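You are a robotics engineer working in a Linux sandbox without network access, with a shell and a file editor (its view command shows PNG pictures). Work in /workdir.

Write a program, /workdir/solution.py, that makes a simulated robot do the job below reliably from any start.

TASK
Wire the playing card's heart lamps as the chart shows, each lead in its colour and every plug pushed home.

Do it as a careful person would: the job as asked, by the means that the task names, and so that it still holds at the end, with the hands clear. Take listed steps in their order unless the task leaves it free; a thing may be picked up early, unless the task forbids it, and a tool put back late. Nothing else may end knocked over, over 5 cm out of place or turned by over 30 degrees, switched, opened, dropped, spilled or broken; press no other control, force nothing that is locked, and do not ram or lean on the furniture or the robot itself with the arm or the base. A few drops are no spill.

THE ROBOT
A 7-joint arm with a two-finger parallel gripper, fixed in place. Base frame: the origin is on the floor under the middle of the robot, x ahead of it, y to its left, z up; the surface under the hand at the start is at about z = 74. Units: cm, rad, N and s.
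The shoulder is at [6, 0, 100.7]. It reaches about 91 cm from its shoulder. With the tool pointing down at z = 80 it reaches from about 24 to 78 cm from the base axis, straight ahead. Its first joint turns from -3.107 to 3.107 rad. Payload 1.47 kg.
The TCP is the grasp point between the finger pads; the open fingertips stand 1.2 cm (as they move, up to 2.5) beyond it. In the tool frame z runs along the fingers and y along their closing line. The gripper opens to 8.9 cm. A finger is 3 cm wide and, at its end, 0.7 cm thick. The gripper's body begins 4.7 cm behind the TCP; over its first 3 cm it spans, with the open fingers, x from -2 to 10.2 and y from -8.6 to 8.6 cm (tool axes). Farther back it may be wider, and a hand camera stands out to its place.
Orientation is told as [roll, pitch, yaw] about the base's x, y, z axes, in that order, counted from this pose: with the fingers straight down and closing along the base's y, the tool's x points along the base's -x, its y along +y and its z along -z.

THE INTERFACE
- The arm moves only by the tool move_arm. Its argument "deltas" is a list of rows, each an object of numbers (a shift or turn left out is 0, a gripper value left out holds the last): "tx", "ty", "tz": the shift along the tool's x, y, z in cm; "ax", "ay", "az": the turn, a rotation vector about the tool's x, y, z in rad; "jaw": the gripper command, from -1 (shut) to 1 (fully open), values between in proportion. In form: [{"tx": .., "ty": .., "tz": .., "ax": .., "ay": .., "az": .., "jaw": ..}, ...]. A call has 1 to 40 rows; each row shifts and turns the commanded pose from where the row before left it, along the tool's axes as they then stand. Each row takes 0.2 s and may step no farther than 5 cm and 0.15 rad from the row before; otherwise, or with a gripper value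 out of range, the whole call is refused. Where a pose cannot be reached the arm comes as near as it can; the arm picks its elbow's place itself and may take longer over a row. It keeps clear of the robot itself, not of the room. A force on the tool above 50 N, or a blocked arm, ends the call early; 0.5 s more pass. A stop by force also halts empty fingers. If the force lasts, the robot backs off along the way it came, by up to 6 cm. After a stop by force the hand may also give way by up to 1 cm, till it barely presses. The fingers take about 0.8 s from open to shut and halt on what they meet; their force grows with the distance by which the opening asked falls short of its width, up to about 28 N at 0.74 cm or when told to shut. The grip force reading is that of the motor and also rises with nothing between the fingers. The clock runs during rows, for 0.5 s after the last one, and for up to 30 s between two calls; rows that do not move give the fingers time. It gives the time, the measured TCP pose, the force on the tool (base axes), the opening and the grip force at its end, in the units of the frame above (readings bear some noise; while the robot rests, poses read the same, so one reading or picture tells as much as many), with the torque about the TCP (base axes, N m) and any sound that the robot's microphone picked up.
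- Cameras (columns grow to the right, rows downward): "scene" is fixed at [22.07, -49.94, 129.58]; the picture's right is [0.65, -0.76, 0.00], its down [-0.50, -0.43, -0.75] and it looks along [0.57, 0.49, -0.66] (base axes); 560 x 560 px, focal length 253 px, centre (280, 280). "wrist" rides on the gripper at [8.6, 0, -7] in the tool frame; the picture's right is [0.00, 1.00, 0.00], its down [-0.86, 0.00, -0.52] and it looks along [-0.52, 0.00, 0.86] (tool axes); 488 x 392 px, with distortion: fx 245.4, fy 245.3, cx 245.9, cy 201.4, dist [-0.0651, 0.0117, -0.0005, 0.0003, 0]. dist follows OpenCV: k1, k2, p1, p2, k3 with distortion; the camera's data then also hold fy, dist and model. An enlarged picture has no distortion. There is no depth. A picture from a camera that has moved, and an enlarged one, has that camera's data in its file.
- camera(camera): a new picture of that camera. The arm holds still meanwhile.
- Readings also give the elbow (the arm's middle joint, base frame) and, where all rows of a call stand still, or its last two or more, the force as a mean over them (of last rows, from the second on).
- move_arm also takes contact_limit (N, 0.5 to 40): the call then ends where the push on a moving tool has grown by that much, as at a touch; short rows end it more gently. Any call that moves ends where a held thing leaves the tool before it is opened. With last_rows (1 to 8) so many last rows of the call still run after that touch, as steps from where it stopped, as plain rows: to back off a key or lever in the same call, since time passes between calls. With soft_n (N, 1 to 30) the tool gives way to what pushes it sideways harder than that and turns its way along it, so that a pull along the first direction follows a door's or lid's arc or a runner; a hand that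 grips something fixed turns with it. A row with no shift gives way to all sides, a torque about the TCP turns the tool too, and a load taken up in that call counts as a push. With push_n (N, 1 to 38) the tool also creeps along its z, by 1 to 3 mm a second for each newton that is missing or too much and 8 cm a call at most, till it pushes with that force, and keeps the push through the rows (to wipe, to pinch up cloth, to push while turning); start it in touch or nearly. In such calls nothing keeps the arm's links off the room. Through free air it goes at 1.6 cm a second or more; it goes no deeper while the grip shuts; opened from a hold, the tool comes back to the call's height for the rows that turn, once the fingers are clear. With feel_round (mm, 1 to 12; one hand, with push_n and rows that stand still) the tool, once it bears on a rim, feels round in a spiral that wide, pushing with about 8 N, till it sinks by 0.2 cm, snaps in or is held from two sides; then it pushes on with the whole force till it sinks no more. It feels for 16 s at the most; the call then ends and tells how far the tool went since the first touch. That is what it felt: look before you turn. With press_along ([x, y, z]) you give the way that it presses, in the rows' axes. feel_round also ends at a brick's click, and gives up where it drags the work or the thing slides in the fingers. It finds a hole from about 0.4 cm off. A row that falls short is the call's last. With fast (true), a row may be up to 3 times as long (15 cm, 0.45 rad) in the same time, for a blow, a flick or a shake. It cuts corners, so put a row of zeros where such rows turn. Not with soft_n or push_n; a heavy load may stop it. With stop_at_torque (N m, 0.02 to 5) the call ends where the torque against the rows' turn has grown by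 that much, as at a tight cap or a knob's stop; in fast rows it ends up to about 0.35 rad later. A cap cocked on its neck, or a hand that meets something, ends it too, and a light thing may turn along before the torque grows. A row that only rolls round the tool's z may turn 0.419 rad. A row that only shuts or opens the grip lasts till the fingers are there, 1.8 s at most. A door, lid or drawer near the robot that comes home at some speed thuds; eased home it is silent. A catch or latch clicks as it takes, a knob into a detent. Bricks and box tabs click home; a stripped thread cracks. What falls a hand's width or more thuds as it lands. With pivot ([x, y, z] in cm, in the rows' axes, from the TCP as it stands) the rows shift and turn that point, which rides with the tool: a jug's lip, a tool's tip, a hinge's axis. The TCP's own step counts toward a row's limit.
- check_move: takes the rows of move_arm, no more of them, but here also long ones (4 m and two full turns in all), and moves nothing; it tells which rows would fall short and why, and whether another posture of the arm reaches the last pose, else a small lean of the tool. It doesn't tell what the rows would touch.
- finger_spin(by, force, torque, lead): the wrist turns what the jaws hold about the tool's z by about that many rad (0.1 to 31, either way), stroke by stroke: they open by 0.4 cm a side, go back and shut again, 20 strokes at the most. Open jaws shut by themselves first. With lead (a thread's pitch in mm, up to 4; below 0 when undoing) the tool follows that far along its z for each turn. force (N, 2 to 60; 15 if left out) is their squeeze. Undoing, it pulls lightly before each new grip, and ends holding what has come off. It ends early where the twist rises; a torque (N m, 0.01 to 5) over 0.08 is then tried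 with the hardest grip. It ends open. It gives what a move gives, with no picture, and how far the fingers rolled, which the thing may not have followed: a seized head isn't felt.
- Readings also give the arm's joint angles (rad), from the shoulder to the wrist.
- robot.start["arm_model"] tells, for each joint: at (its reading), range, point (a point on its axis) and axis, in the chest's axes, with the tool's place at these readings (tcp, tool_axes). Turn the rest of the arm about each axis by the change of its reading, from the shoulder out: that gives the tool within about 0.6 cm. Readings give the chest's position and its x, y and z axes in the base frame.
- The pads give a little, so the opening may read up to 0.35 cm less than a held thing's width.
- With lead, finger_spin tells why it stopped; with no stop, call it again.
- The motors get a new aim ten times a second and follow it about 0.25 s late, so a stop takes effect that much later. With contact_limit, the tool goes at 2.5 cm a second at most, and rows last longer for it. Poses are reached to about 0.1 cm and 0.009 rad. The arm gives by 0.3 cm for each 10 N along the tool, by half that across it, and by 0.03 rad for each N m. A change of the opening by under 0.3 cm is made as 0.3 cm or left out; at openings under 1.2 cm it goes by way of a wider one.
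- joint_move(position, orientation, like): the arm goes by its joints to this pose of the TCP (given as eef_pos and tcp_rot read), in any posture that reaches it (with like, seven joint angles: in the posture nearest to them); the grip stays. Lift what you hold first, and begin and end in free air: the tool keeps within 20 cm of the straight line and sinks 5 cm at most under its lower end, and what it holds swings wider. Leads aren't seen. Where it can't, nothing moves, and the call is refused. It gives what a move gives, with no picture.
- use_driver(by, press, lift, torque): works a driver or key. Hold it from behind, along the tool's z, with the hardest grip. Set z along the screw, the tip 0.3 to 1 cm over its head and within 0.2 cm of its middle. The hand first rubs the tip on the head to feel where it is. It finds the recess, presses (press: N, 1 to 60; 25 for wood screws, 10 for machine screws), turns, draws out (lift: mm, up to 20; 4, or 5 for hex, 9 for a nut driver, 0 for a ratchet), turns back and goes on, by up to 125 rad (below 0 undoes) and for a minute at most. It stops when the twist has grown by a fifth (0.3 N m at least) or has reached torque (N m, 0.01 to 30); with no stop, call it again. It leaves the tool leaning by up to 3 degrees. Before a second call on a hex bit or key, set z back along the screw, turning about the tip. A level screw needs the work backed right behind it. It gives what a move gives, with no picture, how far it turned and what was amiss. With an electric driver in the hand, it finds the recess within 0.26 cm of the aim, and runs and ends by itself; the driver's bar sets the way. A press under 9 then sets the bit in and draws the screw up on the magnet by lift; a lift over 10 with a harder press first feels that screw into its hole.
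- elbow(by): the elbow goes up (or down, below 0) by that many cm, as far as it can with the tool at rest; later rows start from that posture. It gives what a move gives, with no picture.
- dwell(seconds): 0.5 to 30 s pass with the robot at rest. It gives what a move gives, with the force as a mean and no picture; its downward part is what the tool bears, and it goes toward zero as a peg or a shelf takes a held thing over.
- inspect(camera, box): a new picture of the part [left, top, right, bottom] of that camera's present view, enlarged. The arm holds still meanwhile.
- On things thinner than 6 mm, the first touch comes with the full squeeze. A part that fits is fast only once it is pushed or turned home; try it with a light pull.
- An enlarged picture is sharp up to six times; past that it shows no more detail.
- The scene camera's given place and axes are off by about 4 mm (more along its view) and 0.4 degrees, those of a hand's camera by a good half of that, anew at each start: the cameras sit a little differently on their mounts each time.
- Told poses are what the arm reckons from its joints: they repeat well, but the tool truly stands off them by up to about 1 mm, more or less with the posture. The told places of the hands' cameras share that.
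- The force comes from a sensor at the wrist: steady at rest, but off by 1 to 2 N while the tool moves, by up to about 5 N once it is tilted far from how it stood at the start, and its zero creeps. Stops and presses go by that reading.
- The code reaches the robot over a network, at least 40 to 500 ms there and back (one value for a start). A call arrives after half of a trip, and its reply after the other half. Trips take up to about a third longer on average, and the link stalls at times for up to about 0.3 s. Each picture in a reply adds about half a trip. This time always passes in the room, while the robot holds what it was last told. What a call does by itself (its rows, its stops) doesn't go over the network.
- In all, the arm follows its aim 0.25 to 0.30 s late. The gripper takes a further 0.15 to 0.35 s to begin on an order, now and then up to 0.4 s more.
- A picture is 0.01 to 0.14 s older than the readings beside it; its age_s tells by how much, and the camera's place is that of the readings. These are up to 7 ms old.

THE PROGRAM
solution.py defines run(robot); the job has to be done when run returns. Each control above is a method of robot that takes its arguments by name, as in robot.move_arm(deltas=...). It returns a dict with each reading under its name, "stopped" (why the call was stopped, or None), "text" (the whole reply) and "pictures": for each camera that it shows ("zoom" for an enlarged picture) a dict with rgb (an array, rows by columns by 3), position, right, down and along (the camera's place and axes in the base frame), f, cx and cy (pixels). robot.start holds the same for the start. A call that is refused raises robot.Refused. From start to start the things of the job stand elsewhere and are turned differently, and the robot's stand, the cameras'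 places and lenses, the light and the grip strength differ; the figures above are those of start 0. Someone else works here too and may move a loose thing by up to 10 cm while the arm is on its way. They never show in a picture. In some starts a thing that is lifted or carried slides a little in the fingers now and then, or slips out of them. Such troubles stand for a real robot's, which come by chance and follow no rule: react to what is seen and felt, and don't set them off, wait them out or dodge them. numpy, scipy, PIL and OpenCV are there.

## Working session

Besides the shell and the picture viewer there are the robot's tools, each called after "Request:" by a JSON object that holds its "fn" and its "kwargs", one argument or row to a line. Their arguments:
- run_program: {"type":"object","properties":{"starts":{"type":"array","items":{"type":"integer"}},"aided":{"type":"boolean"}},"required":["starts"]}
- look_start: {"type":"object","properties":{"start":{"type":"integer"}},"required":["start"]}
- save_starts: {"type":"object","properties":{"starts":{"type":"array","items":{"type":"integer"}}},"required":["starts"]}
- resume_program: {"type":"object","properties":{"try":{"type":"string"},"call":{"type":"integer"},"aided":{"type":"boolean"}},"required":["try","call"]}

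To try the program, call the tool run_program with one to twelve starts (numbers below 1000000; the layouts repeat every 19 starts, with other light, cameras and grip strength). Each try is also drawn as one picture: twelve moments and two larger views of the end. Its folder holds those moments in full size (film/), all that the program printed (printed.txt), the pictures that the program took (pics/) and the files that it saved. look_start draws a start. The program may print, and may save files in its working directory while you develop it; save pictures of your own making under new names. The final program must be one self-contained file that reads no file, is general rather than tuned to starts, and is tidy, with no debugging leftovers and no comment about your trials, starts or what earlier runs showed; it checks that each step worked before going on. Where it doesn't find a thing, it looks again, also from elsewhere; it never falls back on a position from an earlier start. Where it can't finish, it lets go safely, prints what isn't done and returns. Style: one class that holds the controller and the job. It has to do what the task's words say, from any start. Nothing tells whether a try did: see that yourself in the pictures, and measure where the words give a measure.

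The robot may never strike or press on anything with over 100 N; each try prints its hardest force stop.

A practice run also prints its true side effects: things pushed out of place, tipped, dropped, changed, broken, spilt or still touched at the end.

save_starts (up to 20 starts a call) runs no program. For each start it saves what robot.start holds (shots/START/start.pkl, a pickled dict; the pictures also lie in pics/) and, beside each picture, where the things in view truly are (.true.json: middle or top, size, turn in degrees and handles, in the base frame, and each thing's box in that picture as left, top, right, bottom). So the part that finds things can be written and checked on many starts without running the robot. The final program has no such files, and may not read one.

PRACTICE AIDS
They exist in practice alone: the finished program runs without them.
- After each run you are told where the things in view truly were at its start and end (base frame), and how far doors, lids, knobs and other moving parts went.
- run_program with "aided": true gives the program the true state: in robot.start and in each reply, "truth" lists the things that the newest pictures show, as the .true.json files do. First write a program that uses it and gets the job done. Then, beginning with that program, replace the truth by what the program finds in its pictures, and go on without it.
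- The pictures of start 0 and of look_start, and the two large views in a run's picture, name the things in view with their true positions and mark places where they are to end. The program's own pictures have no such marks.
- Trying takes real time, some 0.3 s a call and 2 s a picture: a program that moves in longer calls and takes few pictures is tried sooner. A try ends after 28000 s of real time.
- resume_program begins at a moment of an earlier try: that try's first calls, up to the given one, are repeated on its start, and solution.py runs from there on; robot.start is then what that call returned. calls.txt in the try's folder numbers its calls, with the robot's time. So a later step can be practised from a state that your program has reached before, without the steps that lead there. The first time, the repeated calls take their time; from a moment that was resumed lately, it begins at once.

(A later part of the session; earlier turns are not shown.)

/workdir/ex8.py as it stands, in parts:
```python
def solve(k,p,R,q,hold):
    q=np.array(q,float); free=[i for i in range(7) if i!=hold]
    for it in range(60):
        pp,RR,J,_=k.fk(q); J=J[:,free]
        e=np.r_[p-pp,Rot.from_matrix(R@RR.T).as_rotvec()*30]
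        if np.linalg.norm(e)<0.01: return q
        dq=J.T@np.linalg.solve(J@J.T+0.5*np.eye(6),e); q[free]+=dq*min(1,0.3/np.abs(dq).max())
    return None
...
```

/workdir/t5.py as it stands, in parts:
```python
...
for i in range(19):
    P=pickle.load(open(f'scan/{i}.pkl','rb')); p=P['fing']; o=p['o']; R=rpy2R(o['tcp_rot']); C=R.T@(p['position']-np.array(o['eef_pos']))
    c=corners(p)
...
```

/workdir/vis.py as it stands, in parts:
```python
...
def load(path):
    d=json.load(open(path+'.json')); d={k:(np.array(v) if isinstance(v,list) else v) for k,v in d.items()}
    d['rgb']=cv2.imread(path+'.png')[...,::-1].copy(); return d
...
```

View /workdir/tmp/m.png

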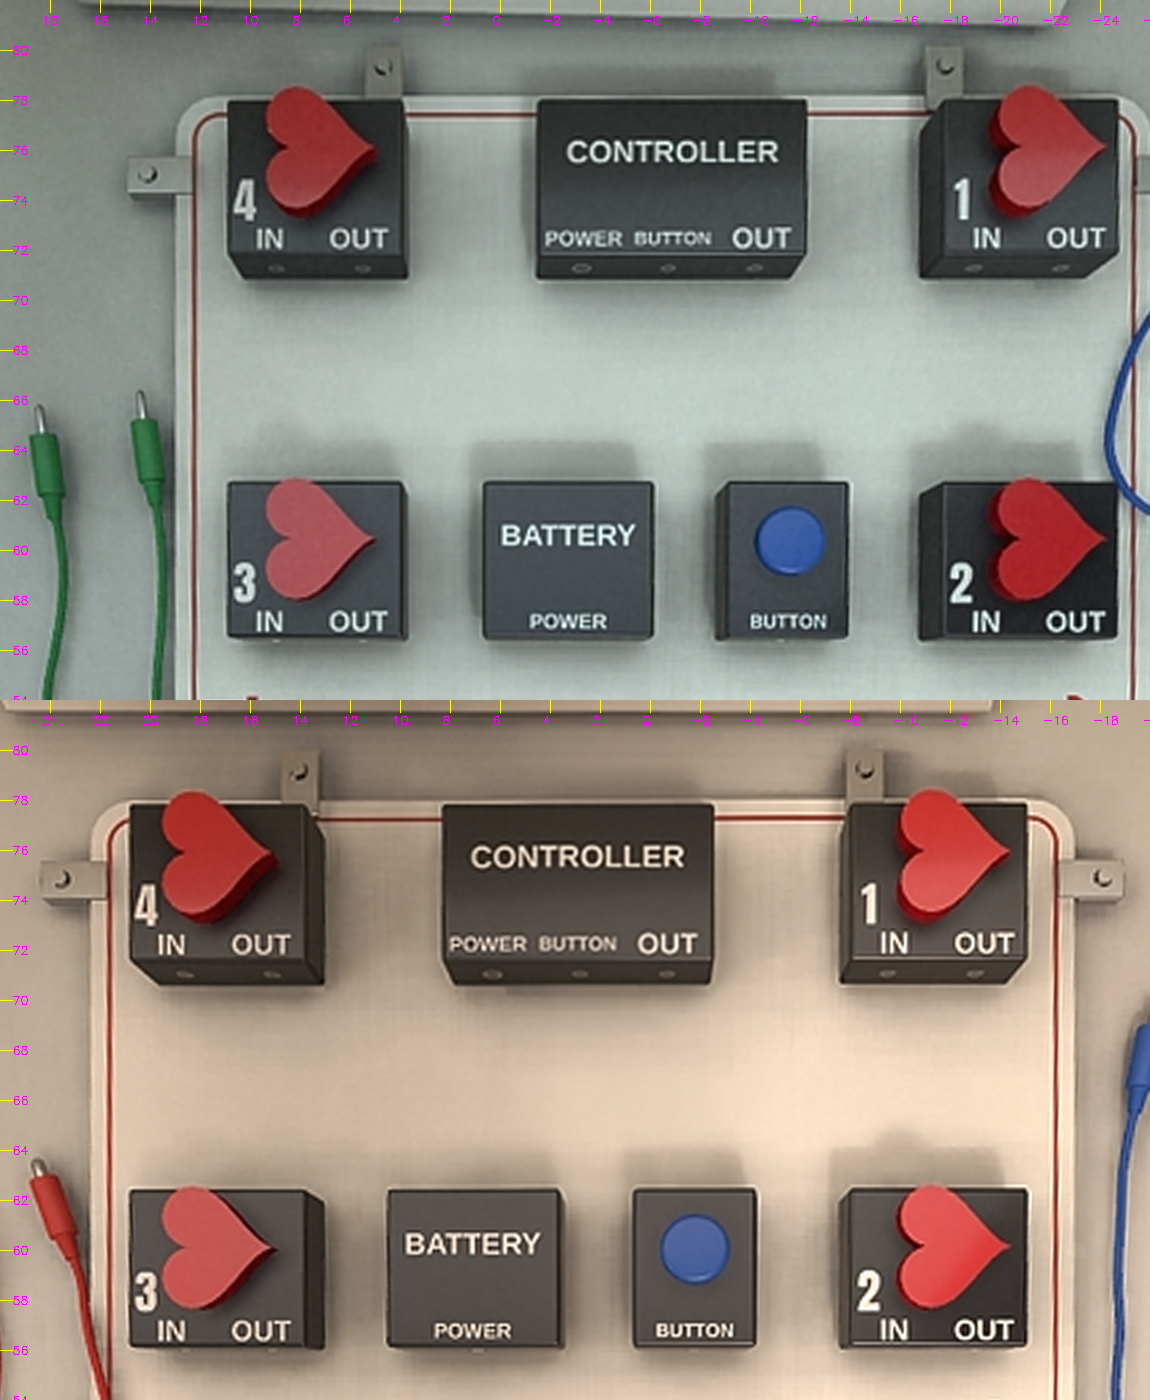

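```bash
mkdir -p /workdir/src && cd /workdir/src && cat > a_head.py <<'EOF'
"""Wire the heart lamps of the playing card as its chart shows.

Lengths are in cm, angles in rad, forces in N, and places in the robot's base frame.
"""
from types import SimpleNamespace as Item

import cv2
import numpy as np
from scipy import ndimage, optimize
from scipy.spatial.transform import Rotation


class CardWirer:
    """Controller and job: finds the card and the leads and plugs each lead in at both ends."""

    # The chart: each lead's colour and the two sockets that it joins, in working order.
    CHART = (('green', '2 OUT', '3 IN'), ('green', '3 OUT', '4 IN'), ('green', '2 IN', '1 OUT'),
             ('red', 'battery', 'controller POWER'), ('blue', 'button', 'controller BUTTON'),
             ('green', '1 IN', 'controller OUT'))

    # The card in its own frame: the origin is on the table under the middle of the front
    # modules' socket faces, x points into the sockets and y to the left.
    SOCKETS = {'3 IN': (0, 16.2), '3 OUT': (0, 12.6), 'battery': (0, 4.2), 'button': (0, -4.7),
               '2 IN': (0, -12.6), '2 OUT': (0, -16.2), '4 IN': (15.6, 16.2),
               'controller POWER': (15.6, 3.6), 'controller BUTTON': (15.6, 0),
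               'controller OUT': (15.6, -3.6), '1 IN': (15.6, -12.6), '1 OUT': (15.6, -16.2)}
    MODULES = ((0, 14.4, 6.8), (0, 4.2, 6.8), (0, -4.7, 4.8), (0, -14.4, 6.8),
               (15.6, 14.4, 6.8), (15.6, 0, 10.8), (15.6, -14.4, 6.8))     # face x, y, width
    MODULE_DEPTH, MODULE_TOP, SOCKET_HEIGHT = 6.2, 3.6, 2.0
    CARD_X, CARD_Y, CARD_TOP = (-6.8, 22.4), 20.2, 0.6
    RING = {'red': 0.36, 'green': 0.26, 'blue': 0.26}       # radius of the ring round a socket

    # A lead. A plug's place is the middle of its body; its axis points towards its pin.
    CABLE, BODY, RADIUS, BOOT = 40.0, 2.8, 0.6, 1.2
    PIN = {'red': 1.0, 'green': 1.4, 'blue': 1.4}
    CHANNEL = {'red': 0, 'green': 1, 'blue': 2}
    TINT = {'red': 0.5, 'green': 0.24, 'blue': 0.33}        # its channel's lead over the others

    # The robot.
    FINGER = 2.54               # fingertips beyond the TCP when they hold a plug
    EYE = np.array([8.6, 0.0, -7.0])
    WRIST_LIMIT = 2.92
    CELL = 0.1                  # side of a map cell

    class Failed(Exception):
        """A step did not work."""

    def __init__(self, robot):
        self.robot = robot
        self.note(robot.start)
        model, chest = robot.start['arm_model'], np.array(robot.start['chest position'])
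        self.arm = Item(at=np.array(model['at']), range=np.array(model['range']),
                        points=np.array(model['point']) + chest,
                        axes=np.array([self.unit(a) for a in model['axis']]),
                        tcp=np.array(model['tcp']) + chest, tool=np.array(model['tool_axes']).T)
        self.shoulder = self.arm.points[1]
        self.table = 74.0               # as stated; refined by touch
        self.eye_shift = np.zeros(3)    # error of the wrist camera's told place, in tool axes
        self.white = np.ones(3)
        self.card = None
        self.seated = {}                # socket -> colour of the plug in it
        self.map = None

    # ------------------------------------------------------------------ geometry

    @staticmethod
    def unit(vector):
        return np.asarray(vector, float) / np.linalg.norm(vector)

    @staticmethod
    def wrap(angle):
        return (angle + np.pi) % (2 * np.pi) - np.pi

    @staticmethod
    def heading(yaw, rise=0.0):
        return np.array([np.cos(yaw) * np.cos(rise), np.sin(yaw) * np.cos(rise), np.sin(rise)])

    @staticmethod
    def attitude(yaw, lean=0.0):
        """Tool axes with the hand facing yaw and the fingers leaning that way by lean."""
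        return Rotation.from_euler('xyz', [0, -lean, yaw]).as_matrix() @ np.diag([-1.0, 1, -1])

    def from_card(self, x, y, z=0.0, card=None):
        cx, cy, yaw = self.card if card is None else card
        c, s = np.cos(yaw), np.sin(yaw)
        return np.stack(np.broadcast_arrays(cx + c * x - s * y, cy + s * x + c * y,
                                            self.table + z), -1)

    def to_card(self, points):
        cx, cy, yaw = self.card
        x, y = points[..., 0] - cx, points[..., 1] - cy
        return np.cos(yaw) * x + np.sin(yaw) * y, np.cos(yaw) * y - np.sin(yaw) * x

    def socket(self, name):
        return self.from_card(*self.SOCKETS[name], self.SOCKET_HEIGHT)

    def off_card(self, points):
        """Distance of points from the card; negative on it."""
        x, y = self.to_card(points)
        return np.maximum(np.maximum(self.CARD_X[0] - x, x - self.CARD_X[1]), abs(y) - self.CARD_Y)

    def off_modules(self, points):
        """Distance of points from the nearest module; negative over one."""
        x, y = self.to_card(points)
        return np.min([np.maximum(np.maximum(face - x, x - face - self.MODULE_DEPTH),
                                  abs(y - middle) - width / 2)
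                       for face, middle, width in self.MODULES], 0)

EOF
cat > b_arm.py <<'EOF'
    # ------------------------------------------------------------------ arm

    def note(self, reply):
        self.reply = reply
        self.pos = np.array(reply['eef_pos'], float)
        self.rot = Rotation.from_euler('xyz', reply['tcp_rot']).as_matrix() @ self.attitude(0)
        self.joints = np.array(reply['joint angles'], float)
        self.force = np.array(reply['force'], float)
        self.opening = reply['opening']
        return reply

    def forward(self, joints):
        """Tool place, tool axes and Jacobian at these joint angles."""
        turn, shift, points, axes = np.eye(3), np.zeros(3), [], []
        for point, axis, angle in zip(self.arm.points, self.arm.axes, joints - self.arm.at):
            points.append(turn @ point + shift)
            axes.append(turn @ axis)
            step = cv2.Rodrigues(axes[-1] * angle)[0]
            turn, shift = step @ turn, step @ (shift - points[-1]) + points[-1]
        pos = turn @ self.arm.tcp + shift
        jacobian = np.vstack([np.cross(axes, pos - np.array(points)).T, 30 * np.array(axes).T])
        return pos, turn @ self.arm.tool, jacobian

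    def inverse(self, pos, rot, joints, fixed):
        """Joint angles for a pose, with one joint left as it is; None if there are none."""
        joints, free = np.array(joints, float), np.arange(7) != fixed
        for _ in range(40):
            at, axes, jacobian = self.forward(joints)
            error = np.r_[pos - at, 30 * Rotation.from_matrix(rot @ axes.T).as_rotvec()]
            if np.linalg.norm(error) < 0.02:
                return joints
            jacobian = jacobian[:, free]
            step = jacobian.T @ np.linalg.solve(jacobian @ jacobian.T + 0.5 * np.eye(6), error)
            joints[free] += step * min(1, 0.3 / abs(step).max())
        return None

    def wrist_angle(self, pos, rot, near=0.0):
        """The last joint's angle for a pose with the elbow upright: the value nearest to near."""
        bearing = np.arctan2(*(pos - self.shoulder)[1::-1])
        return near + self.wrap(np.pi + bearing - np.arctan2(-rot[0, 1], rot[1, 1]) - near)

    def posture(self, pos, rot, near=0.0):
        """Joint angles for a pose, with the wrist wound as near to near as the pose allows.

        The elbow swings out just far enough to keep the last joint off its stop.
        Gives None where that is not enough or the pose is out of reach.
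        """
        bearing = np.arctan2(*(pos - self.shoulder)[1::-1])
        guess = [bearing, 0.4, 0, 1.5, 0, 1.2, self.wrist_angle(pos, rot, near)]
        joints = self.inverse(pos, rot, guess, 2)
        while joints is not None and abs(joints[6]) > self.WRIST_LIMIT + 1e-6:
            joints[6] = np.sign(joints[6]) * max(self.WRIST_LIMIT, abs(joints[6]) - 0.08)
            joints = self.inverse(pos, rot, joints, 6)
            if joints is not None and abs(joints[2]) > 1.5:
                return None
        if joints is None or joints[3] < 0.35:
            return None
        inside = (joints > self.arm.range[:, 0] + 0.05) & (joints < self.arm.range[:, 1] - 0.05)
        return joints if inside.all() else None

    def swing(self, pos, rot, near=0.0):
        """Go through free air by the joints."""
        joints = self.posture(pos, rot, near)
        if joints is None:
            raise self.Failed('a pose is out of reach')
        angles = Rotation.from_matrix(rot @ self.attitude(0)).as_euler('xyz')
        try:
            reply = self.robot.joint_move(position=pos.tolist(), orientation=angles.tolist(),
                                          like=joints.tolist())
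        except self.robot.Refused as refusal:
            raise self.Failed(f'a move was refused: {refusal}') from refusal
        if self.note(reply)['stopped'] or np.linalg.norm(self.pos - pos) > 1:
            raise self.Failed('a move fell short')

    def move(self, pos, rot=None, step=4.0, limit=None, rest=0):
        """Go in a straight line, step cm a row; tells whether the move ran to its end."""
        rot = self.rot if rot is None else rot
        shift, turn = pos - self.pos, Rotation.from_matrix(self.rot.T @ rot).as_rotvec()
        count = int(max(np.linalg.norm(shift) / step, np.linalg.norm(turn) / 0.12)) + 1
        rows = []
        for row in range(count):
            axes = self.rot @ Rotation.from_rotvec(turn * row / count).as_matrix()
            values = np.r_[axes.T @ shift, turn] / count
            rows.append(dict(zip(('tx', 'ty', 'tz', 'ax', 'ay', 'az'), values.tolist())))
        rows += [{'tx': 0.0}] * rest
        guard = {} if limit is None else {'contact_limit': float(limit)}
        for first in range(0, len(rows), 40):
            if self.note(self.robot.move_arm(deltas=rows[first:first + 40], **guard))['stopped']:
                return False
        return True

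    def lift(self, height):
        """Go straight up till the fingertips are that high over the table."""
        rise = self.table + self.FINGER + height - self.pos[2]
        if rise > 0.3:
            self.move(self.pos + [0, 0, rise], step=1.5, limit=10)

    def grip(self, width):
        self.note(self.robot.move_arm(deltas=[{'jaw': float(np.clip(width / 4.45 - 1, -1, 1))}]))

    def feel(self):
        """The force on the tool at rest."""
        self.note(self.robot.dwell(seconds=0.5))
        return self.force

EOF
cat > c_cam.py <<'EOF'
    # ------------------------------------------------------------------ pictures

    def shoot(self, box):
        """An enlarged picture of a part of the wrist camera's view."""
        reply = self.robot.inspect(camera='wrist', box=[int(round(edge)) for edge in box])
        picture = reply['pictures']['zoom']
        return Item(rgb=np.asarray(picture['rgb'], np.float32), f=picture['f'],
                    centre=np.array([picture['cx'], picture['cy']]),
                    eye=np.array(picture['position']) + self.rot @ self.eye_shift,
                    axes=np.array([picture['right'], picture['down'], picture['along']]))

    def shoot_at(self, point, zoom):
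        """A picture round a point in the room."""
        x, y, z = self.rot.T @ (point - self.pos) - self.EYE
        depth = max(0.855 * z - 0.518 * x, 1)
        half = np.array([244, 196]) / zoom
        middle = np.array([246, 201]) + 245 * np.array([y, -0.855 * x - 0.518 * z]) / depth
        middle = np.clip(middle, half, np.array([488, 392]) - half)
        return self.shoot(np.r_[middle - half, middle + half])

    @staticmethod
    def project(picture, points):
        """Pixel places of points, with pixel centres at whole numbers."""
        seen = (points - picture.eye) @ picture.axes.T
        return picture.f * seen[..., :2] / np.maximum(seen[..., 2:], 1e-3) + picture.centre - 0.5

    @staticmethod
    def ray(picture, pixel):
        return np.r_[(pixel + 0.5 - picture.centre) / picture.f, 1] @ picture.axes

    def sample(self, picture, points, image=None):
        """The picture's values at a grid of points in the room."""
        pixels = self.project(picture, points).astype(np.float32)
        return cv2.remap(picture.rgb if image is None else image, pixels, None, cv2.INTER_LINEAR)

    def tint(self, rgb, colour):
        """How far the colour's channel leads the other two in a white-balanced picture."""
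        channel = self.CHANNEL[colour]
        return rgb[..., channel] - np.maximum(rgb[..., channel - 1], rgb[..., channel - 2])

    def overview(self, y):
        """Pictures of the table from one eye, high over the line y."""
        eye = np.array([54.0, y, self.table + 45])
        self.lift(8)
        self.grip(0)
        pictures = []
        for lean in (0, 0.63):
            rot = self.attitude(np.pi, -lean)
            self.swing(eye - rot @ self.EYE, rot)
            self.feel()
            pictures += [self.shoot((left, 0, left + 280, 225)) for left in (0, 208)]
        return pictures

    def mosaic(self, pictures, height):
        """The pictures laid onto a level plane: its points, its colours and where it is seen."""
        eye = pictures[0].eye
        x, y = np.meshgrid(np.arange(20, 90, self.CELL), eye[1] + np.arange(-44, 44, self.CELL),
                           indexing='ij')
        points = np.stack([x, y, np.full_like(x, self.table + height)], -1)
        rgb, best = np.zeros(points.shape, np.float32), np.zeros(x.shape)
        for picture in pictures:
            pixels = self.project(picture, points)
            inset = np.minimum(pixels, np.array(picture.rgb.shape[1::-1]) - 1 - pixels).min(-1)
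            better = inset > best
            rgb[better], best[better] = self.sample(picture, points)[better], inset[better]
        return points, rgb, best > 0

    # ------------------------------------------------------------------ card

    def silhouettes(self, card, eye, corner, shape):
        """The modules as the eye would see them, on a mosaic at the height of their tops."""
        image = np.zeros(shape, np.float32)
        for face, middle, width in self.MODULES:
            x, y, z = np.meshgrid([face, face + self.MODULE_DEPTH],
                                  [middle - width / 2, middle + width / 2],
                                  [self.CARD_TOP, self.MODULE_TOP])
            box = self.from_card(x, y, z, card).reshape(-1, 3) - eye
            flat = eye + box * (self.table + self.MODULE_TOP - eye[2]) / box[:, 2:]
            cells = (flat - corner)[:, 1::-1] / self.CELL
            cv2.fillConvexPoly(image, cv2.convexHull(np.int32(cells * 16)), 1, shift=4)
        return image

    def match_card(self, pictures):
        """The card's pose by its dark modules, and how well they match."""
        points, rgb, seen = self.mosaic(pictures, self.MODULE_TOP)
        self.white = np.median(rgb[seen], 0)
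        dark = np.clip(2.2 - 3 * (rgb / self.white).min(-1), 0, 1) * seen
        dark = cv2.morphologyEx(dark.astype(np.float32), cv2.MORPH_CLOSE, np.ones((5, 5)))
        card, score = np.array([pictures[0].eye[0], pictures[0].eye[1], 0.0]), 0
        for turns in (np.arange(-0.4, 0.41, 0.04), np.arange(-0.03, 0.031, 0.005)):
            corner, trials = np.r_[card[:2] - [8, 25], 0], []
            for yaw in card[2] + turns:
                model = self.silhouettes(np.r_[card[:2], yaw], pictures[0].eye, corner, (370, 500))
                _, match, _, cell = cv2.minMaxLoc(cv2.matchTemplate(dark, model,
                                                                    cv2.TM_CCOEFF_NORMED))
                trials.append((match, *(points[cell[1], cell[0], :2] + [8, 25]), yaw))
            score, *card = max(trials)
            card = np.array(card)
        return card, score

    def find_card(self):
        for y in (0, 20, -20, 0):
            card, score = self.match_card(self.overview(y))
            if score > 0.75:
                self.card = card
                return
        raise self.Failed('the card was not found')

EOF
cat > d_leads.py <<'EOF'
    # ------------------------------------------------------------------ leads

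    def draw_map(self, pictures):
        """A map of how much of each cell is covered by a lead of each colour."""
        points, rgb, seen = self.mosaic(pictures, 0.4)
        rgb = rgb / self.white.astype(np.float32)
        coarse = cv2.resize(rgb.min(-1), None, fx=0.2, fy=0.2, interpolation=cv2.INTER_AREA)
        light = ndimage.gaussian_filter(ndimage.grey_closing(coarse, 21), 2)
        light = np.maximum(cv2.resize(light, seen.shape[::-1]), 0.35)
        x, y = self.to_card(points)
        behind = (x > self.CARD_X[1] + 4.5) & (abs(y) < self.CARD_Y + 2) | (x > self.CARD_X[1] + 9.5)
        wide, cover = cv2.getStructuringElement(cv2.MORPH_ELLIPSE, (25, 25)), {}
        for colour in self.CHANNEL:
            tint = cv2.GaussianBlur(self.tint(rgb, colour) / light, (0, 0), 0.7)
            tint = np.clip(tint / self.TINT[colour], 0, 1)
            cover[colour] = cv2.morphologyEx(tint, cv2.MORPH_TOPHAT, wide) * (seen & ~behind)
        bare = cv2.medianBlur(np.uint8(np.clip(rgb.min(-1) * 128, 0, 255)), 5) > 128 * 0.42
        self.map = Item(corner=points[0, 0], eye=pictures[0].eye, cover=cover, bare=bare & seen)

    def on_map(self, image, points):
        cells = (points[..., :2] - self.map.corner[:2]) / self.CELL
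        return ndimage.map_coordinates(image, np.moveaxis(cells, -1, 0), order=1)

    def as_mapped(self, point):
        """Where a raised point shows on the map."""
        eye = self.map.eye
        return eye + (point - eye) * (self.map.corner[2] - eye[2]) / (point[2] - eye[2])

    def plug_kernel(self, yaw):
        """Weights that score a plug's body, its boot and the free room beside and before it."""
        x, y = np.mgrid[-35:36, -35:36] * self.CELL
        along = x * np.cos(yaw) + y * np.sin(yaw)
        side = abs(y * np.cos(yaw) - x * np.sin(yaw))
        parts = ((0.7, (abs(along) < 1.3) & (side < 0.5) & (side > 0.25)),
                 (0.1, (abs(along) < 1.3) & (side < 0.25)),
                 (0.2, (abs(along + 2.3) < 0.8) & (side < 0.2)),
                 (-0.5, (abs(along) < 1.4) & (abs(side - 1.0) < 0.2)),
                 (-0.2, (abs(along + 2.5) < 0.5) & (abs(side - 0.7) < 0.2)),
                 (-0.5, (abs(along - 2.3) < 0.5) & (side < 0.5)))
        return sum(weight * part / part.sum() for weight, part in parts).astype(np.float32)

    def find_plugs(self, colour):
        """The loose plugs of a colour on the map."""
        cover = self.map.cover[colour]
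        thick = ndimage.uniform_filter(cover, 9)
        kernels = [(yaw, self.plug_kernel(yaw)) for yaw in np.arange(-np.pi, np.pi, np.pi / 30)]
        padded, trials = np.pad(cover, 45), []
        while thick.max() > 0.62 and len(trials) < 60:
            row, column = np.unravel_index(thick.argmax(), thick.shape)
            thick[max(row - 10, 0):row + 11, max(column - 10, 0):column + 11] = 0
            patch, best = padded[row:row + 91, column:column + 91], (-1,)
            for yaw, kernel in kernels:
                _, score, _, cell = cv2.minMaxLoc(cv2.matchTemplate(patch, kernel, cv2.TM_CCORR))
                best = max(best, (score, row + cell[1] - 10, column + cell[0] - 10, yaw))
            trials.append(best)
        plugs = []
        taken = [self.as_mapped(self.socket(name) - self.heading(self.card[2]) * self.BODY / 2)
                 for name in self.seated]
        for score, row, column, yaw in sorted(trials, reverse=True):
            pos = self.map.corner + [row * self.CELL, column * self.CELL, 0]
            others = taken + [plug.pos for plug in plugs]
            if score > 0.5 and all(np.linalg.norm(pos - other) > 1.15 for other in others):
                plugs.append(Item(colour=colour, pos=pos, yaw=yaw, score=score, socket=None))
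        return plugs

    def trace(self, start, ends):
        """Follow the cable from a plug; gives the cheapest course to each end that it meets.

        Courses are scored by how well they keep on the colour, how little they bend and
        how near their length comes to a lead's.
        """
        step, turns = 0.5, np.array([0, .05, -.05, .12, -.12, .22, -.22, .34, -.34, .5, -.5])
        ridge = ndimage.gaussian_filter(self.map.cover[start.colour], 1.0)
        tail = self.BODY / 2 + self.BOOT
        place = (start.pos - tail * self.heading(start.yaw))[None, :2] + np.outer(
            [-0.2, 0, 0.2], self.heading(start.yaw + np.pi / 2)[:2])
        yaw, cost, bend = np.full(3, start.yaw + np.pi), np.zeros(3), np.zeros(3)
        layers, found = [(place, None)], {}
        for count in range(1, int((self.CABLE + 5) / step)):
            parent = np.repeat(np.arange(len(yaw)), len(turns))
            turn = np.tile(turns, len(yaw))
            yaw = yaw[parent] + turn
            place = place[parent] + step * np.c_[np.cos(yaw), np.sin(yaw)]
            miss = 1 - np.minimum(self.on_map(ridge, place) / 0.7, 1)
            cost = cost[parent] + 1.5 * miss ** 2 + 3 * turn ** 2 + 4 * (turn - bend[parent]) ** 2
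            order = np.argsort(cost)
            key = np.c_[place / 0.15, self.wrap(yaw) / 0.12].round() @ [1e7, 1e3, 1]
            keep = order[np.sort(np.unique(key[order], return_index=True)[1])[:700]]
            place, yaw, cost, bend = place[keep], yaw[keep], cost[keep], turn[keep]
            layers.append((place, parent[keep]))
            short = self.CABLE - count * step
            for index, end in enumerate(ends):
                slack = 3.0 if (start.socket or end.socket) and short > 0 else 1.0
                gap = np.linalg.norm(place - (end.pos - tail * self.heading(end.yaw))[:2], axis=1)
                total = (cost + 4 * gap ** 2 + 6 * self.wrap(yaw - end.yaw) ** 2
                         + min(0.5 * (short / slack) ** 2, 10 + abs(short)))
                if end is not start and total.min() < found.get(index, (60,))[0]:
                    found[index] = (total.min(), count, total.argmin())
        courses = {}
        for index, (total, count, node) in found.items():
            course = []
            for places, parents in layers[count::-1]:
                course.append(places[node])
                node = None if parents is None else parents[node]
            courses[index] = (total, np.array(course[::-1]))
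        return courses

    def pairings(self, indices, costs):
        """Every way to pair ends, with its cost; an end may also be left single."""
        if not indices:
            return [(0.0, [])]
        first, rest = indices[0], indices[1:]
        ways = [(cost + 20, pairs) for cost, pairs in self.pairings(rest, costs)]
        for other in rest:
            if costs[first, other] < 40:
                ways += [(cost + costs[first, other], pairs + [(first, other)])
                         for cost, pairs in self.pairings([i for i in rest if i != other], costs)]
        return ways

    def find_leads(self, colour, anchor=None):
        """The ends of a colour on the map, each with its mate and its cable's course to it.

        anchor names the socket that holds a lead by one end. An end's doubt is high
        where another pairing explains the map nearly as well.
        """
        ends = self.find_plugs(colour)[:9]
        if anchor:
            pos = self.socket(anchor) - self.heading(self.card[2]) * self.BODY / 2
            ends.append(Item(colour=colour, pos=self.as_mapped(pos), yaw=self.card[2], socket=anchor))
        costs, courses = np.full((len(ends), len(ends)), np.inf), {}
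        for first, end in enumerate(ends):
            end.mate, end.course, end.margin = None, None, 0.0
            for other, (cost, course) in self.trace(end, ends).items():
                if cost < costs[first, other]:
                    costs[first, other] = costs[other, first] = cost
                    courses[first, other], courses[other, first] = course, course[::-1]
        ways = sorted(self.pairings(list(range(len(ends))), costs))
        for pair in ways[0][1]:
            margin = next(cost for cost, pairs in ways if pair not in pairs) - ways[0][0]
            for first, other in (pair, pair[::-1]):
                ends[first].mate, ends[first].course = ends[other], courses[first, other]
                ends[first].margin, ends[first].cost = margin, costs[pair]
        return ends

EOF
cd /workdir && cat > off.py <<'EOF'
import pickle,numpy as np,cv2,glob,time,sys
from types import SimpleNamespace as Item
src=''.join(open(f).read() for f in sorted(glob.glob('/workdir/src/*.py')))
exec(src)
class Fake:
    class Refused(Exception): pass
    def __init__(s,i=0): s.start=pickle.load(open(f'/workdir/shots/{i}/start.pkl','rb'))
def conv(p): return Item(rgb=p['rgb'].astype(np.float32),f=p['f'],centre=np.array([p['cx'],p['cy']]),eye=np.array(p['position']),axes=np.array([p['right'],p['down'],p['along']]))
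def show(w,ends,pics=None,scale=1):
    m=w.map
    if pics is not None: im=np.clip(w.mosaic(pics,0.4)[1]/w.white*170,0,255).astype(np.uint8)
    else: im=(np.stack([m.cover[c] for c in('red','green','blue')],-1)*255).astype(np.uint8)
    im=np.ascontiguousarray(im[::-1,::-1]); H,W=im.shape[:2]
    def px(p): return (int(round(W-1-(p[1]-m.corner[1])/w.CELL)),int(round(H-1-(p[0]-m.corner[0])/w.CELL)))
    cols=[(255,255,0),(255,0,255),(0,255,255),(255,128,0)]; k=0; seen=[]
    for e in ends:
        cv2.arrowedLine(im,px(e.pos),px(e.pos+3.5*w.heading(e.yaw)),(255,255,255),1)
        cv2.putText(im,'%.2f'%getattr(e,'score',0),px(e.pos+5*w.heading(e.yaw)+[0,1.5,0]),0,.4,(255,255,255),1)
        if e.mate is not None and not any(e.mate is s for s in seen):
            seen.append(e); cv2.polylines(im,[np.array([px(p) for p in e.course])],False,cols[k%4],1)
            cv2.putText(im,'c%.0f m%.0f L%.1f'%(e.cost,e.margin,(len(e.course)-1)/2),px(e.course[len(e.course)//2]+[-2,4]),0,.4,cols[k%4],1); k+=1
    return im
def save(n,im): cv2.imwrite(n,im[...,::-1])
EOF
cat > t6.py <<'EOF'
from off import *
ims=[]
for i in range(19):
    P=pickle.load(open(f'scan/{i}.pkl','rb')); w=CardWirer(Fake(i)); t=time.time()
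    w.card,sc=w.match_card([conv(P[k]) for k in P if k[0]=='C']); s=f'{i} {np.round(w.card,2)} {sc:.2f} |'
    for side in 'LR':
        pics=[conv(P[k]) for k in P if k[0]==side]; w.draw_map(pics); E=[]
        for c in w.CHANNEL:
            e=w.find_leads(c); E+=e
            if e: s+=f' {side}{c[0]}{len(e)}:'+','.join(sorted({'%.0f/%.0f/%.1f'%(x.cost,x.margin,(len(x.course)-1)/2) if x.mate else 'X%.2f'%x.score for x in e}))+' min%.2f'%min(x.score for x in e)
        im=show(w,E); im=im[:560,100:660] if side=='L' else im[:560,220:780]; cv2.putText(im,f'{i}{side}',(5,20),0,.7,(255,255,255),2); ims.append(im)
    print(s,'%.0fs'%(time.time()-t))
pickle.dump(ims,open('tmp/ims.pkl','wb'))
EOF
python3 t6.py
```

```text
0 [56.5  -6.92 -0.  ] 0.84 | Lr2:3/37/39.5 min0.91 Lg5:3/27/39.5,3/37/39.5,X0.66 min0.66 Rg5:3/16/39.5,3/37/40.0,X0.55 min0.55 Rb4:2/27/39.5,X0.64,X0.66 min0.64 5s
1 [56.1  -2.27 -0.  ] 0.80 | Lr2:5/35/38.5 min0.88 Lg5:3/28/39.5,6/34/39.0,X0.65 min0.65 Rg5:3/27/39.5,3/37/39.0,X0.55 min0.55 Rb4:4/29/39.5,X0.63,X0.64 min0.63 5s
2 [56.    3.19 -0.  ] 0.85 | Lr2:3/37/39.0 min0.91 Lg5:3/28/39.5,3/37/39.5,X0.66 min0.66 Rg4:3/37/39.5 min0.94 Rb3:3/37/39.5,X0.64 min0.64 5s
3 [56.3  -6.84 -0.  ] 0.86 | Lr2:6/34/39.5 min0.89 Lg4:4/36/39.0 min0.86 Rg5:3/26/39.5,4/36/39.5,X0.61 min0.61 Rb5:3/24/40.0,X0.63,X0.64 min0.63 5s
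4 [56.3   2.88  0.  ] 0.81 | Lr2:5/35/38.5 min0.92 Lg5:3/28/39.5,3/37/39.5,X0.62 min0.62 Rg6:3/20/39.5,3/26/39.0,X0.51,X0.53 min0.51 Rb3:4/36/39.5,X0.62 min0.62 5s
5 [56.2  -6.58 -0.  ] 0.82 | Lr2:5/35/39.0 min0.85 Lg4:4/36/39.5 min0.84 Rg7:3/16/40.0,4/19/39.5,X0.53,X0.57,X0.58 min0.53 Rb3:3/37/39.0,X0.62 min0.62 5s
6 [56.5   2.82 -0.  ] 0.89 | Lr2:7/33/39.5 min0.89 Lg5:3/25/39.0,3/37/39.5,X0.67 min0.67 Rg4:3/37/39.5,3/37/40.0 min0.86 Rb3:3/37/39.5,X0.63 min0.63 4s
7 [56.2   2.86 -0.  ] 0.84 | Lr6:3/37/38.5,X0.50,X0.51,X0.53,X0.55 min0.50 Lg5:3/28/39.5,3/37/39.0,X0.65 min0.65 Rg4:3/37/39.0,3/37/39.5 min0.96 Rb3:3/37/39.0,X0.65 min0.65 6s
8 [56.4   2.96  0.  ] 0.83 | Lr2:5/35/39.5 min0.88 Lg4:3/37/39.0,4/36/39.5 min0.91 Rg4:3/21/39.5,3/21/40.0 min0.96 Rb3:4/36/39.0,X0.62 min0.62 4s
9 [56.6  -7.33 -0.  ] 0.86 | Lr2:4/36/39.0 min0.91 Lg5:2/30/40.0,6/34/39.5,X0.63 min0.63 Rg6:3/19/39.5,3/22/40.0,X0.57,X0.60 min0.57 Rb3:3/37/39.5,X0.64 min0.64 5s
10 [56.6  -6.78 -0.  ] 0.81 | Lr3:6/26/39.5,X0.60 min0.60 Lg4:4/36/39.0,8/32/39.5 min0.88 Rg5:3/27/39.5,5/35/39.5,X0.65 min0.65 Rb3:3/37/39.5,X0.63 min0.63 5s
11 [56.8  -6.92 -0.  ] 0.83 | Lr2:5/35/38.5 min0.87 Lg4:4/1/40.0 min0.92 Rg4:17/23/40.0,3/37/40.0 min0.93 Rb3:3/37/39.5,X0.62 min0.62 4s
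12 [ 56.1  -12.07  -0.  ] 0.86 | Lr2:3/37/39.0 min0.88 Lg4:3/37/39.0,3/37/39.5 min0.92 Rg6:3/37/39.5,5/27/39.5,X0.62,X0.90 min0.62 Rb2:3/37/39.0 min0.91 5s
13 [ 5.64e+01 -7.15e+00 -1.00e-02] 0.85 | Lr2:4/36/39.0 min0.89 Lg4:11/29/39.5,4/36/39.5 min0.90 Rg4:3/37/39.0,3/37/39.5 min0.92 Rb3:4/36/39.5,X0.64 min0.64 5s
14 [56.4  -1.77  0.  ] 0.87 | Lr2:14/26/39.5 min0.90 Lg4:3/28/39.5,3/28/40.0 min0.93 Rg4:3/37/39.5 min0.92 Rb3:3/37/39.5,X0.64 min0.64 5s
15 [56.   -6.67 -0.  ] 0.87 | Lr2:4/36/38.5 min0.93 Lg4:3/37/39.5,7/33/39.5 min0.94 Rg4:3/37/39.5 min0.93 Rb3:3/37/39.5,X0.64 min0.64 5s
16 [55.8  -6.87 -0.  ] 0.85 | Lr2:4/36/38.5 min0.89 Lg5:3/37/39.0,X0.51 min0.51 Rg5:4/24/39.0,4/36/39.0,X0.63 min0.63 Rb3:4/36/38.5,X0.62 min0.62 5s
17 [56.3  -7.16 -0.  ] 0.82 | Lr3:8/25/39.0,X0.63 min0.63 Lg6:3/16/39.5,3/37/39.5,X0.65 min0.65 Rg4:3/37/39.5,7/33/39.0 min0.93 Rb4:6/28/39.0,X0.55,X0.63 min0.55 5s
18 [56.    2.99 -0.  ] 0.83 | Lr2:5/35/39.0 min0.94 Lg4:10/30/39.5,3/37/39.5 min0.92 Rg4:3/37/39.0,3/37/39.5 min0.95 Rb3:3/37/39.5,X0.64 min0.64 5s
```

```bash
cd /workdir && python3 - <<'EOF'
import pickle,numpy as np,cv2
ims=pickle.load(open('tmp/ims.pkl','rb'))
sel=[ims[2*i+(s=='R')] for i,s in ((11,'L'),(12,'R'),(14,'L'),(17,'L'),(11,'R'),(7,'L'))]
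cv2.imwrite('tmp/m.png',np.vstack([np.hstack(sel[:3]),np.hstack(sel[3:])])[...,::-1])
EOF
```

```text
(no output)
```

View /workdir/tmp/m.png

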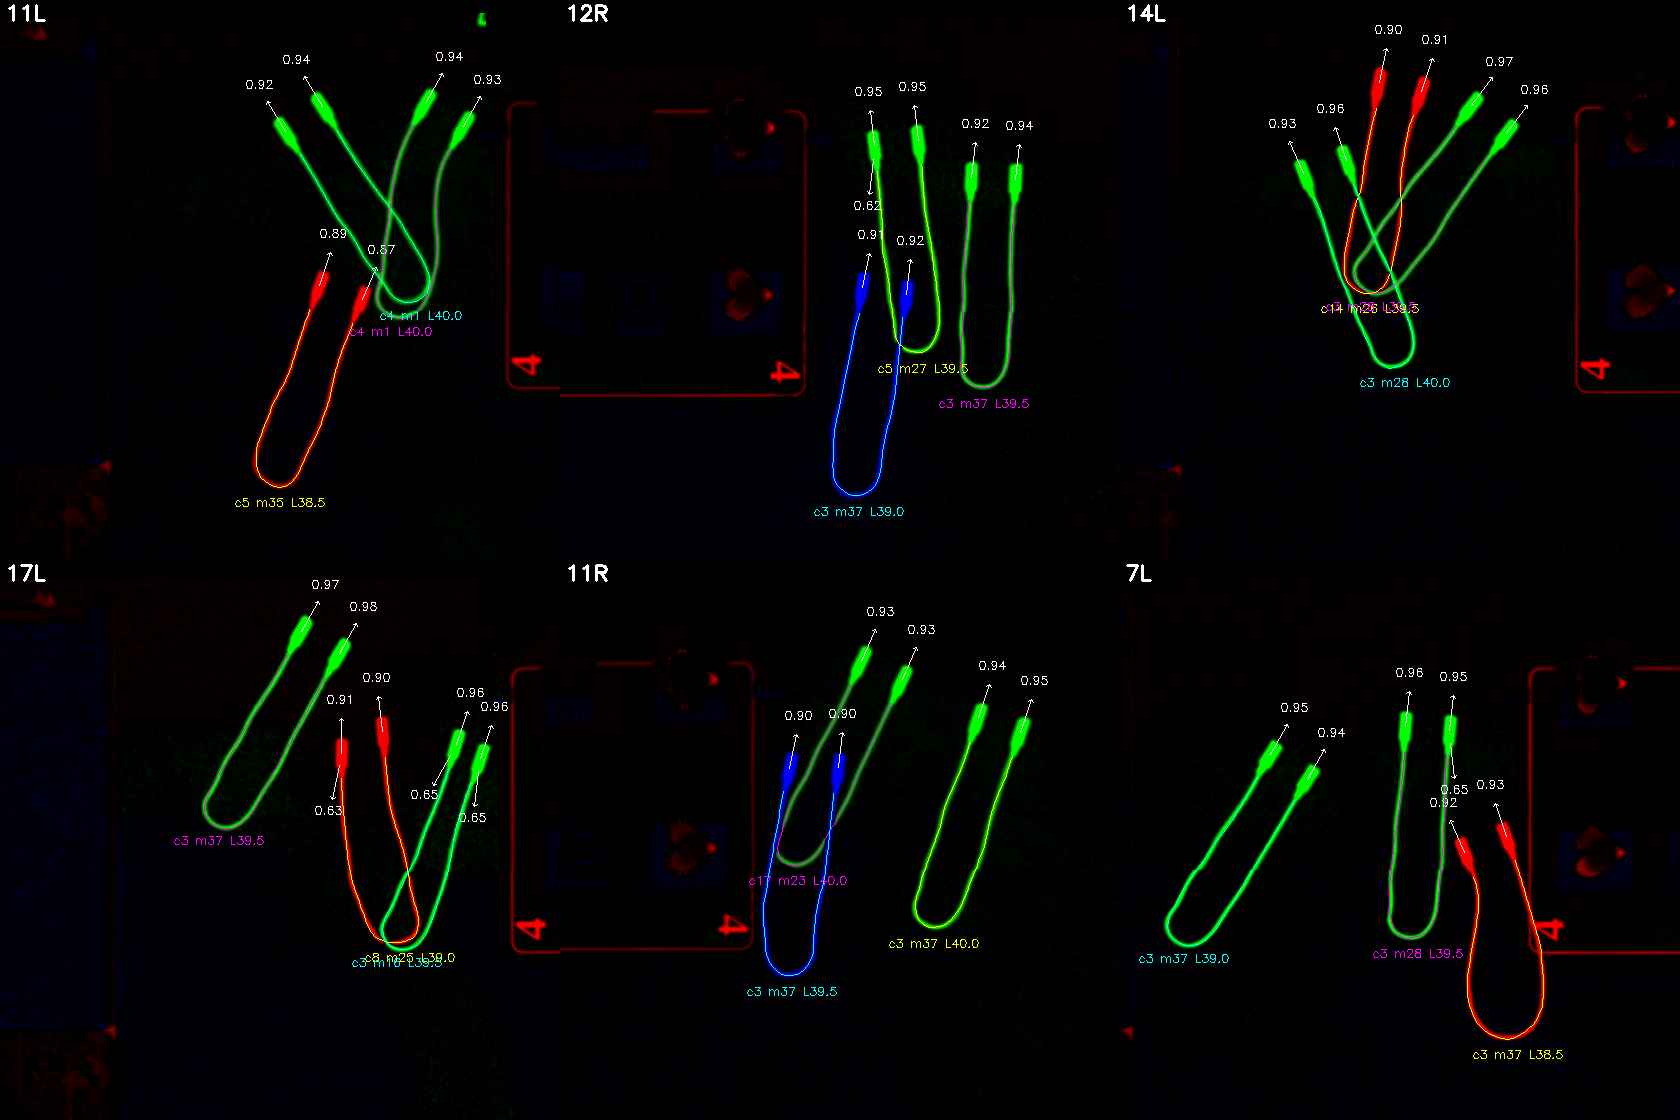

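```bash
cd /workdir && cat ex7.py | head -50; ls runs/010_start0 runs/009_start0 runs/008_start0; python3 - <<'EOF'
import pickle,numpy as np,cv2,glob
for r in ('008','009','010'):
    for f in glob.glob(f'runs/{r}_*/P.pkl'):
        P=pickle.load(open(f,'rb')); print(f,[(k,round(P[k]['f']),P[k]['o']['eef_pos']) for k in P])
EOF
```

```text
def run(robot):
    c=Ctl(robot)
    def fine(p,R):
        for i in range(2):
            c.go(p,R)
            if np.abs(c.p-p).max()<0.05: break
    R=rpy2R([0,0,0])
    p=np.array([53.1,5.71+0.15,78.05+0.15]); fine(p,R); print(c.p,c.o['clock'])
    o=c.upd(robot.move_arm(deltas=[{}]*3,push_n=22,feel_round=4,press_along=[-1,0,0]))
    print(o['text'][:600])
    c.zoom(f'c',c.p+[2.5,0,-2],5)
    o=c.upd(robot.dwell(seconds=0.5)); print(o['eef_pos'],o['force'])
    for i in range(3):
        o=c.upd(robot.move_arm(deltas=[{'tx':0.15},{},{}]));print(o['eef_pos'],o['force'],o['stopped'])
    c.jaw(2.4); print(c.p)
    c.go(c.p+[0,0,6],R)
    # second plug: pick, stretch, release
    R=rpy2R([0,0,np.radians(11)]); d=np.array([np.cos(.19),np.sin(.19),0])
    P=np.array([62.7,15.3,76.65])-0.55*d
    c.go(P+[0,0,7],R); c.go(P,R); c.jaw(-1); c.go(P+[0,0,7],R)
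    c.pic('s1',[170,160,420,410],'scene')
    R=rpy2R([0,0,0])
    c.go([64,9,83],R)
    c.pic('s2',[170,160,420,410],'scene')
    c.go([67.5,9.3,79.5],R)
    c.pic('w2')
    c.go([67.5,9.3,78.05],R)
    c.zoom(f'c2',c.p+[2.5,0,-2],5)
    c.go([68.6,9.3,78.05],R)
    o=c.upd(robot.move_arm(deltas=[{}]*3,push_n=22,feel_round=4,press_along=[-1,0,0]))
    print(o['text'][:600])
    c.jaw(2.4); print(c.p)
    c.go(c.p+[0,0,6],R); c.jaw(8.9)
    c.go([58,5,98],R); c.pic('f')
    c.pic('s3',[170,160,420,410],'scene')
runs/008_start0:
P.pkl
calls.txt
film
film.png
pics
printed.txt
solution.py

runs/009_start0:
P.pkl
calls.txt
film
film.png
pics
printed.txt
solution.py

runs/010_start0:
P.pkl
calls.txt
film
film.png
pics
printed.txt
solution.py
runs/008_start0/P.pkl [('b00.5', 1194, [53.37, 5.72, 78.76]), ('c', 1192, [53.62, 5.73, 78.33]), ('d', 1192, [53.59, 5.73, 78.32]), ('e', 1210, [54.2, 5.7, 83.76]), ('f', 245, [54.35, 10.69, 95.83])]
runs/009_start0/P.pkl [('b0.30', 1179, [53.35, 5.94, 78.07]), ('b0.20', 1179, [53.35, 5.88, 78.06]), ('b00.2', 1194, [53.34, 5.7, 78.27]), ('b0-0.2', 1179, [53.41, 5.68, 77.88]), ('b0.120', 1179, [53.43, 5.79, 78.1]), ('b00', 1179, [53.63, 5.67, 78.02]), ('c', 1178, [54.77, 5.68, 78.06]), ('d', 1179, [54.76, 5.69, 78.05]), ('e', 1214, [54.64, 5.75, 83.1]), ('f', 245, [54.62, 10.73, 95.18])]
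runs/010_start0/P.pkl [('c', 1176, [54.88, 5.7, 78.11]), ('s1', 567, [61.9, 15.46, 83.2]), ('s2', 567, [64.05, 8.98, 83.05]), ('w2', 245, [67.54, 9.36, 79.55]), ('c2', 1178, [67.56, 9.19, 78.03]), ('f', 245, [58.01, 5.02, 98.02]), ('s3', 567, [58.01, 5.02, 98.02])]
```

```bash
cd /workdir && python3 - <<'EOF'
import pickle,numpy as np,cv2,glob
from vis import save
A=pickle.load(open('runs/009_start0/P.pkl','rb'));B=pickle.load(open('runs/010_start0/P.pkl','rb'))
g=lambda p:(255*(p['rgb']/255.)**0.7).astype(np.uint8)
ims=[g(A['b0.30']),g(A['b00.2']),g(A['c']),g(B['w2']),g(B['c2']),g(B['f'])]
save('tmp/m.png',np.vstack([np.hstack(ims[:3]),np.hstack(ims[3:])]))
EOF
```

```text
(no output)
```

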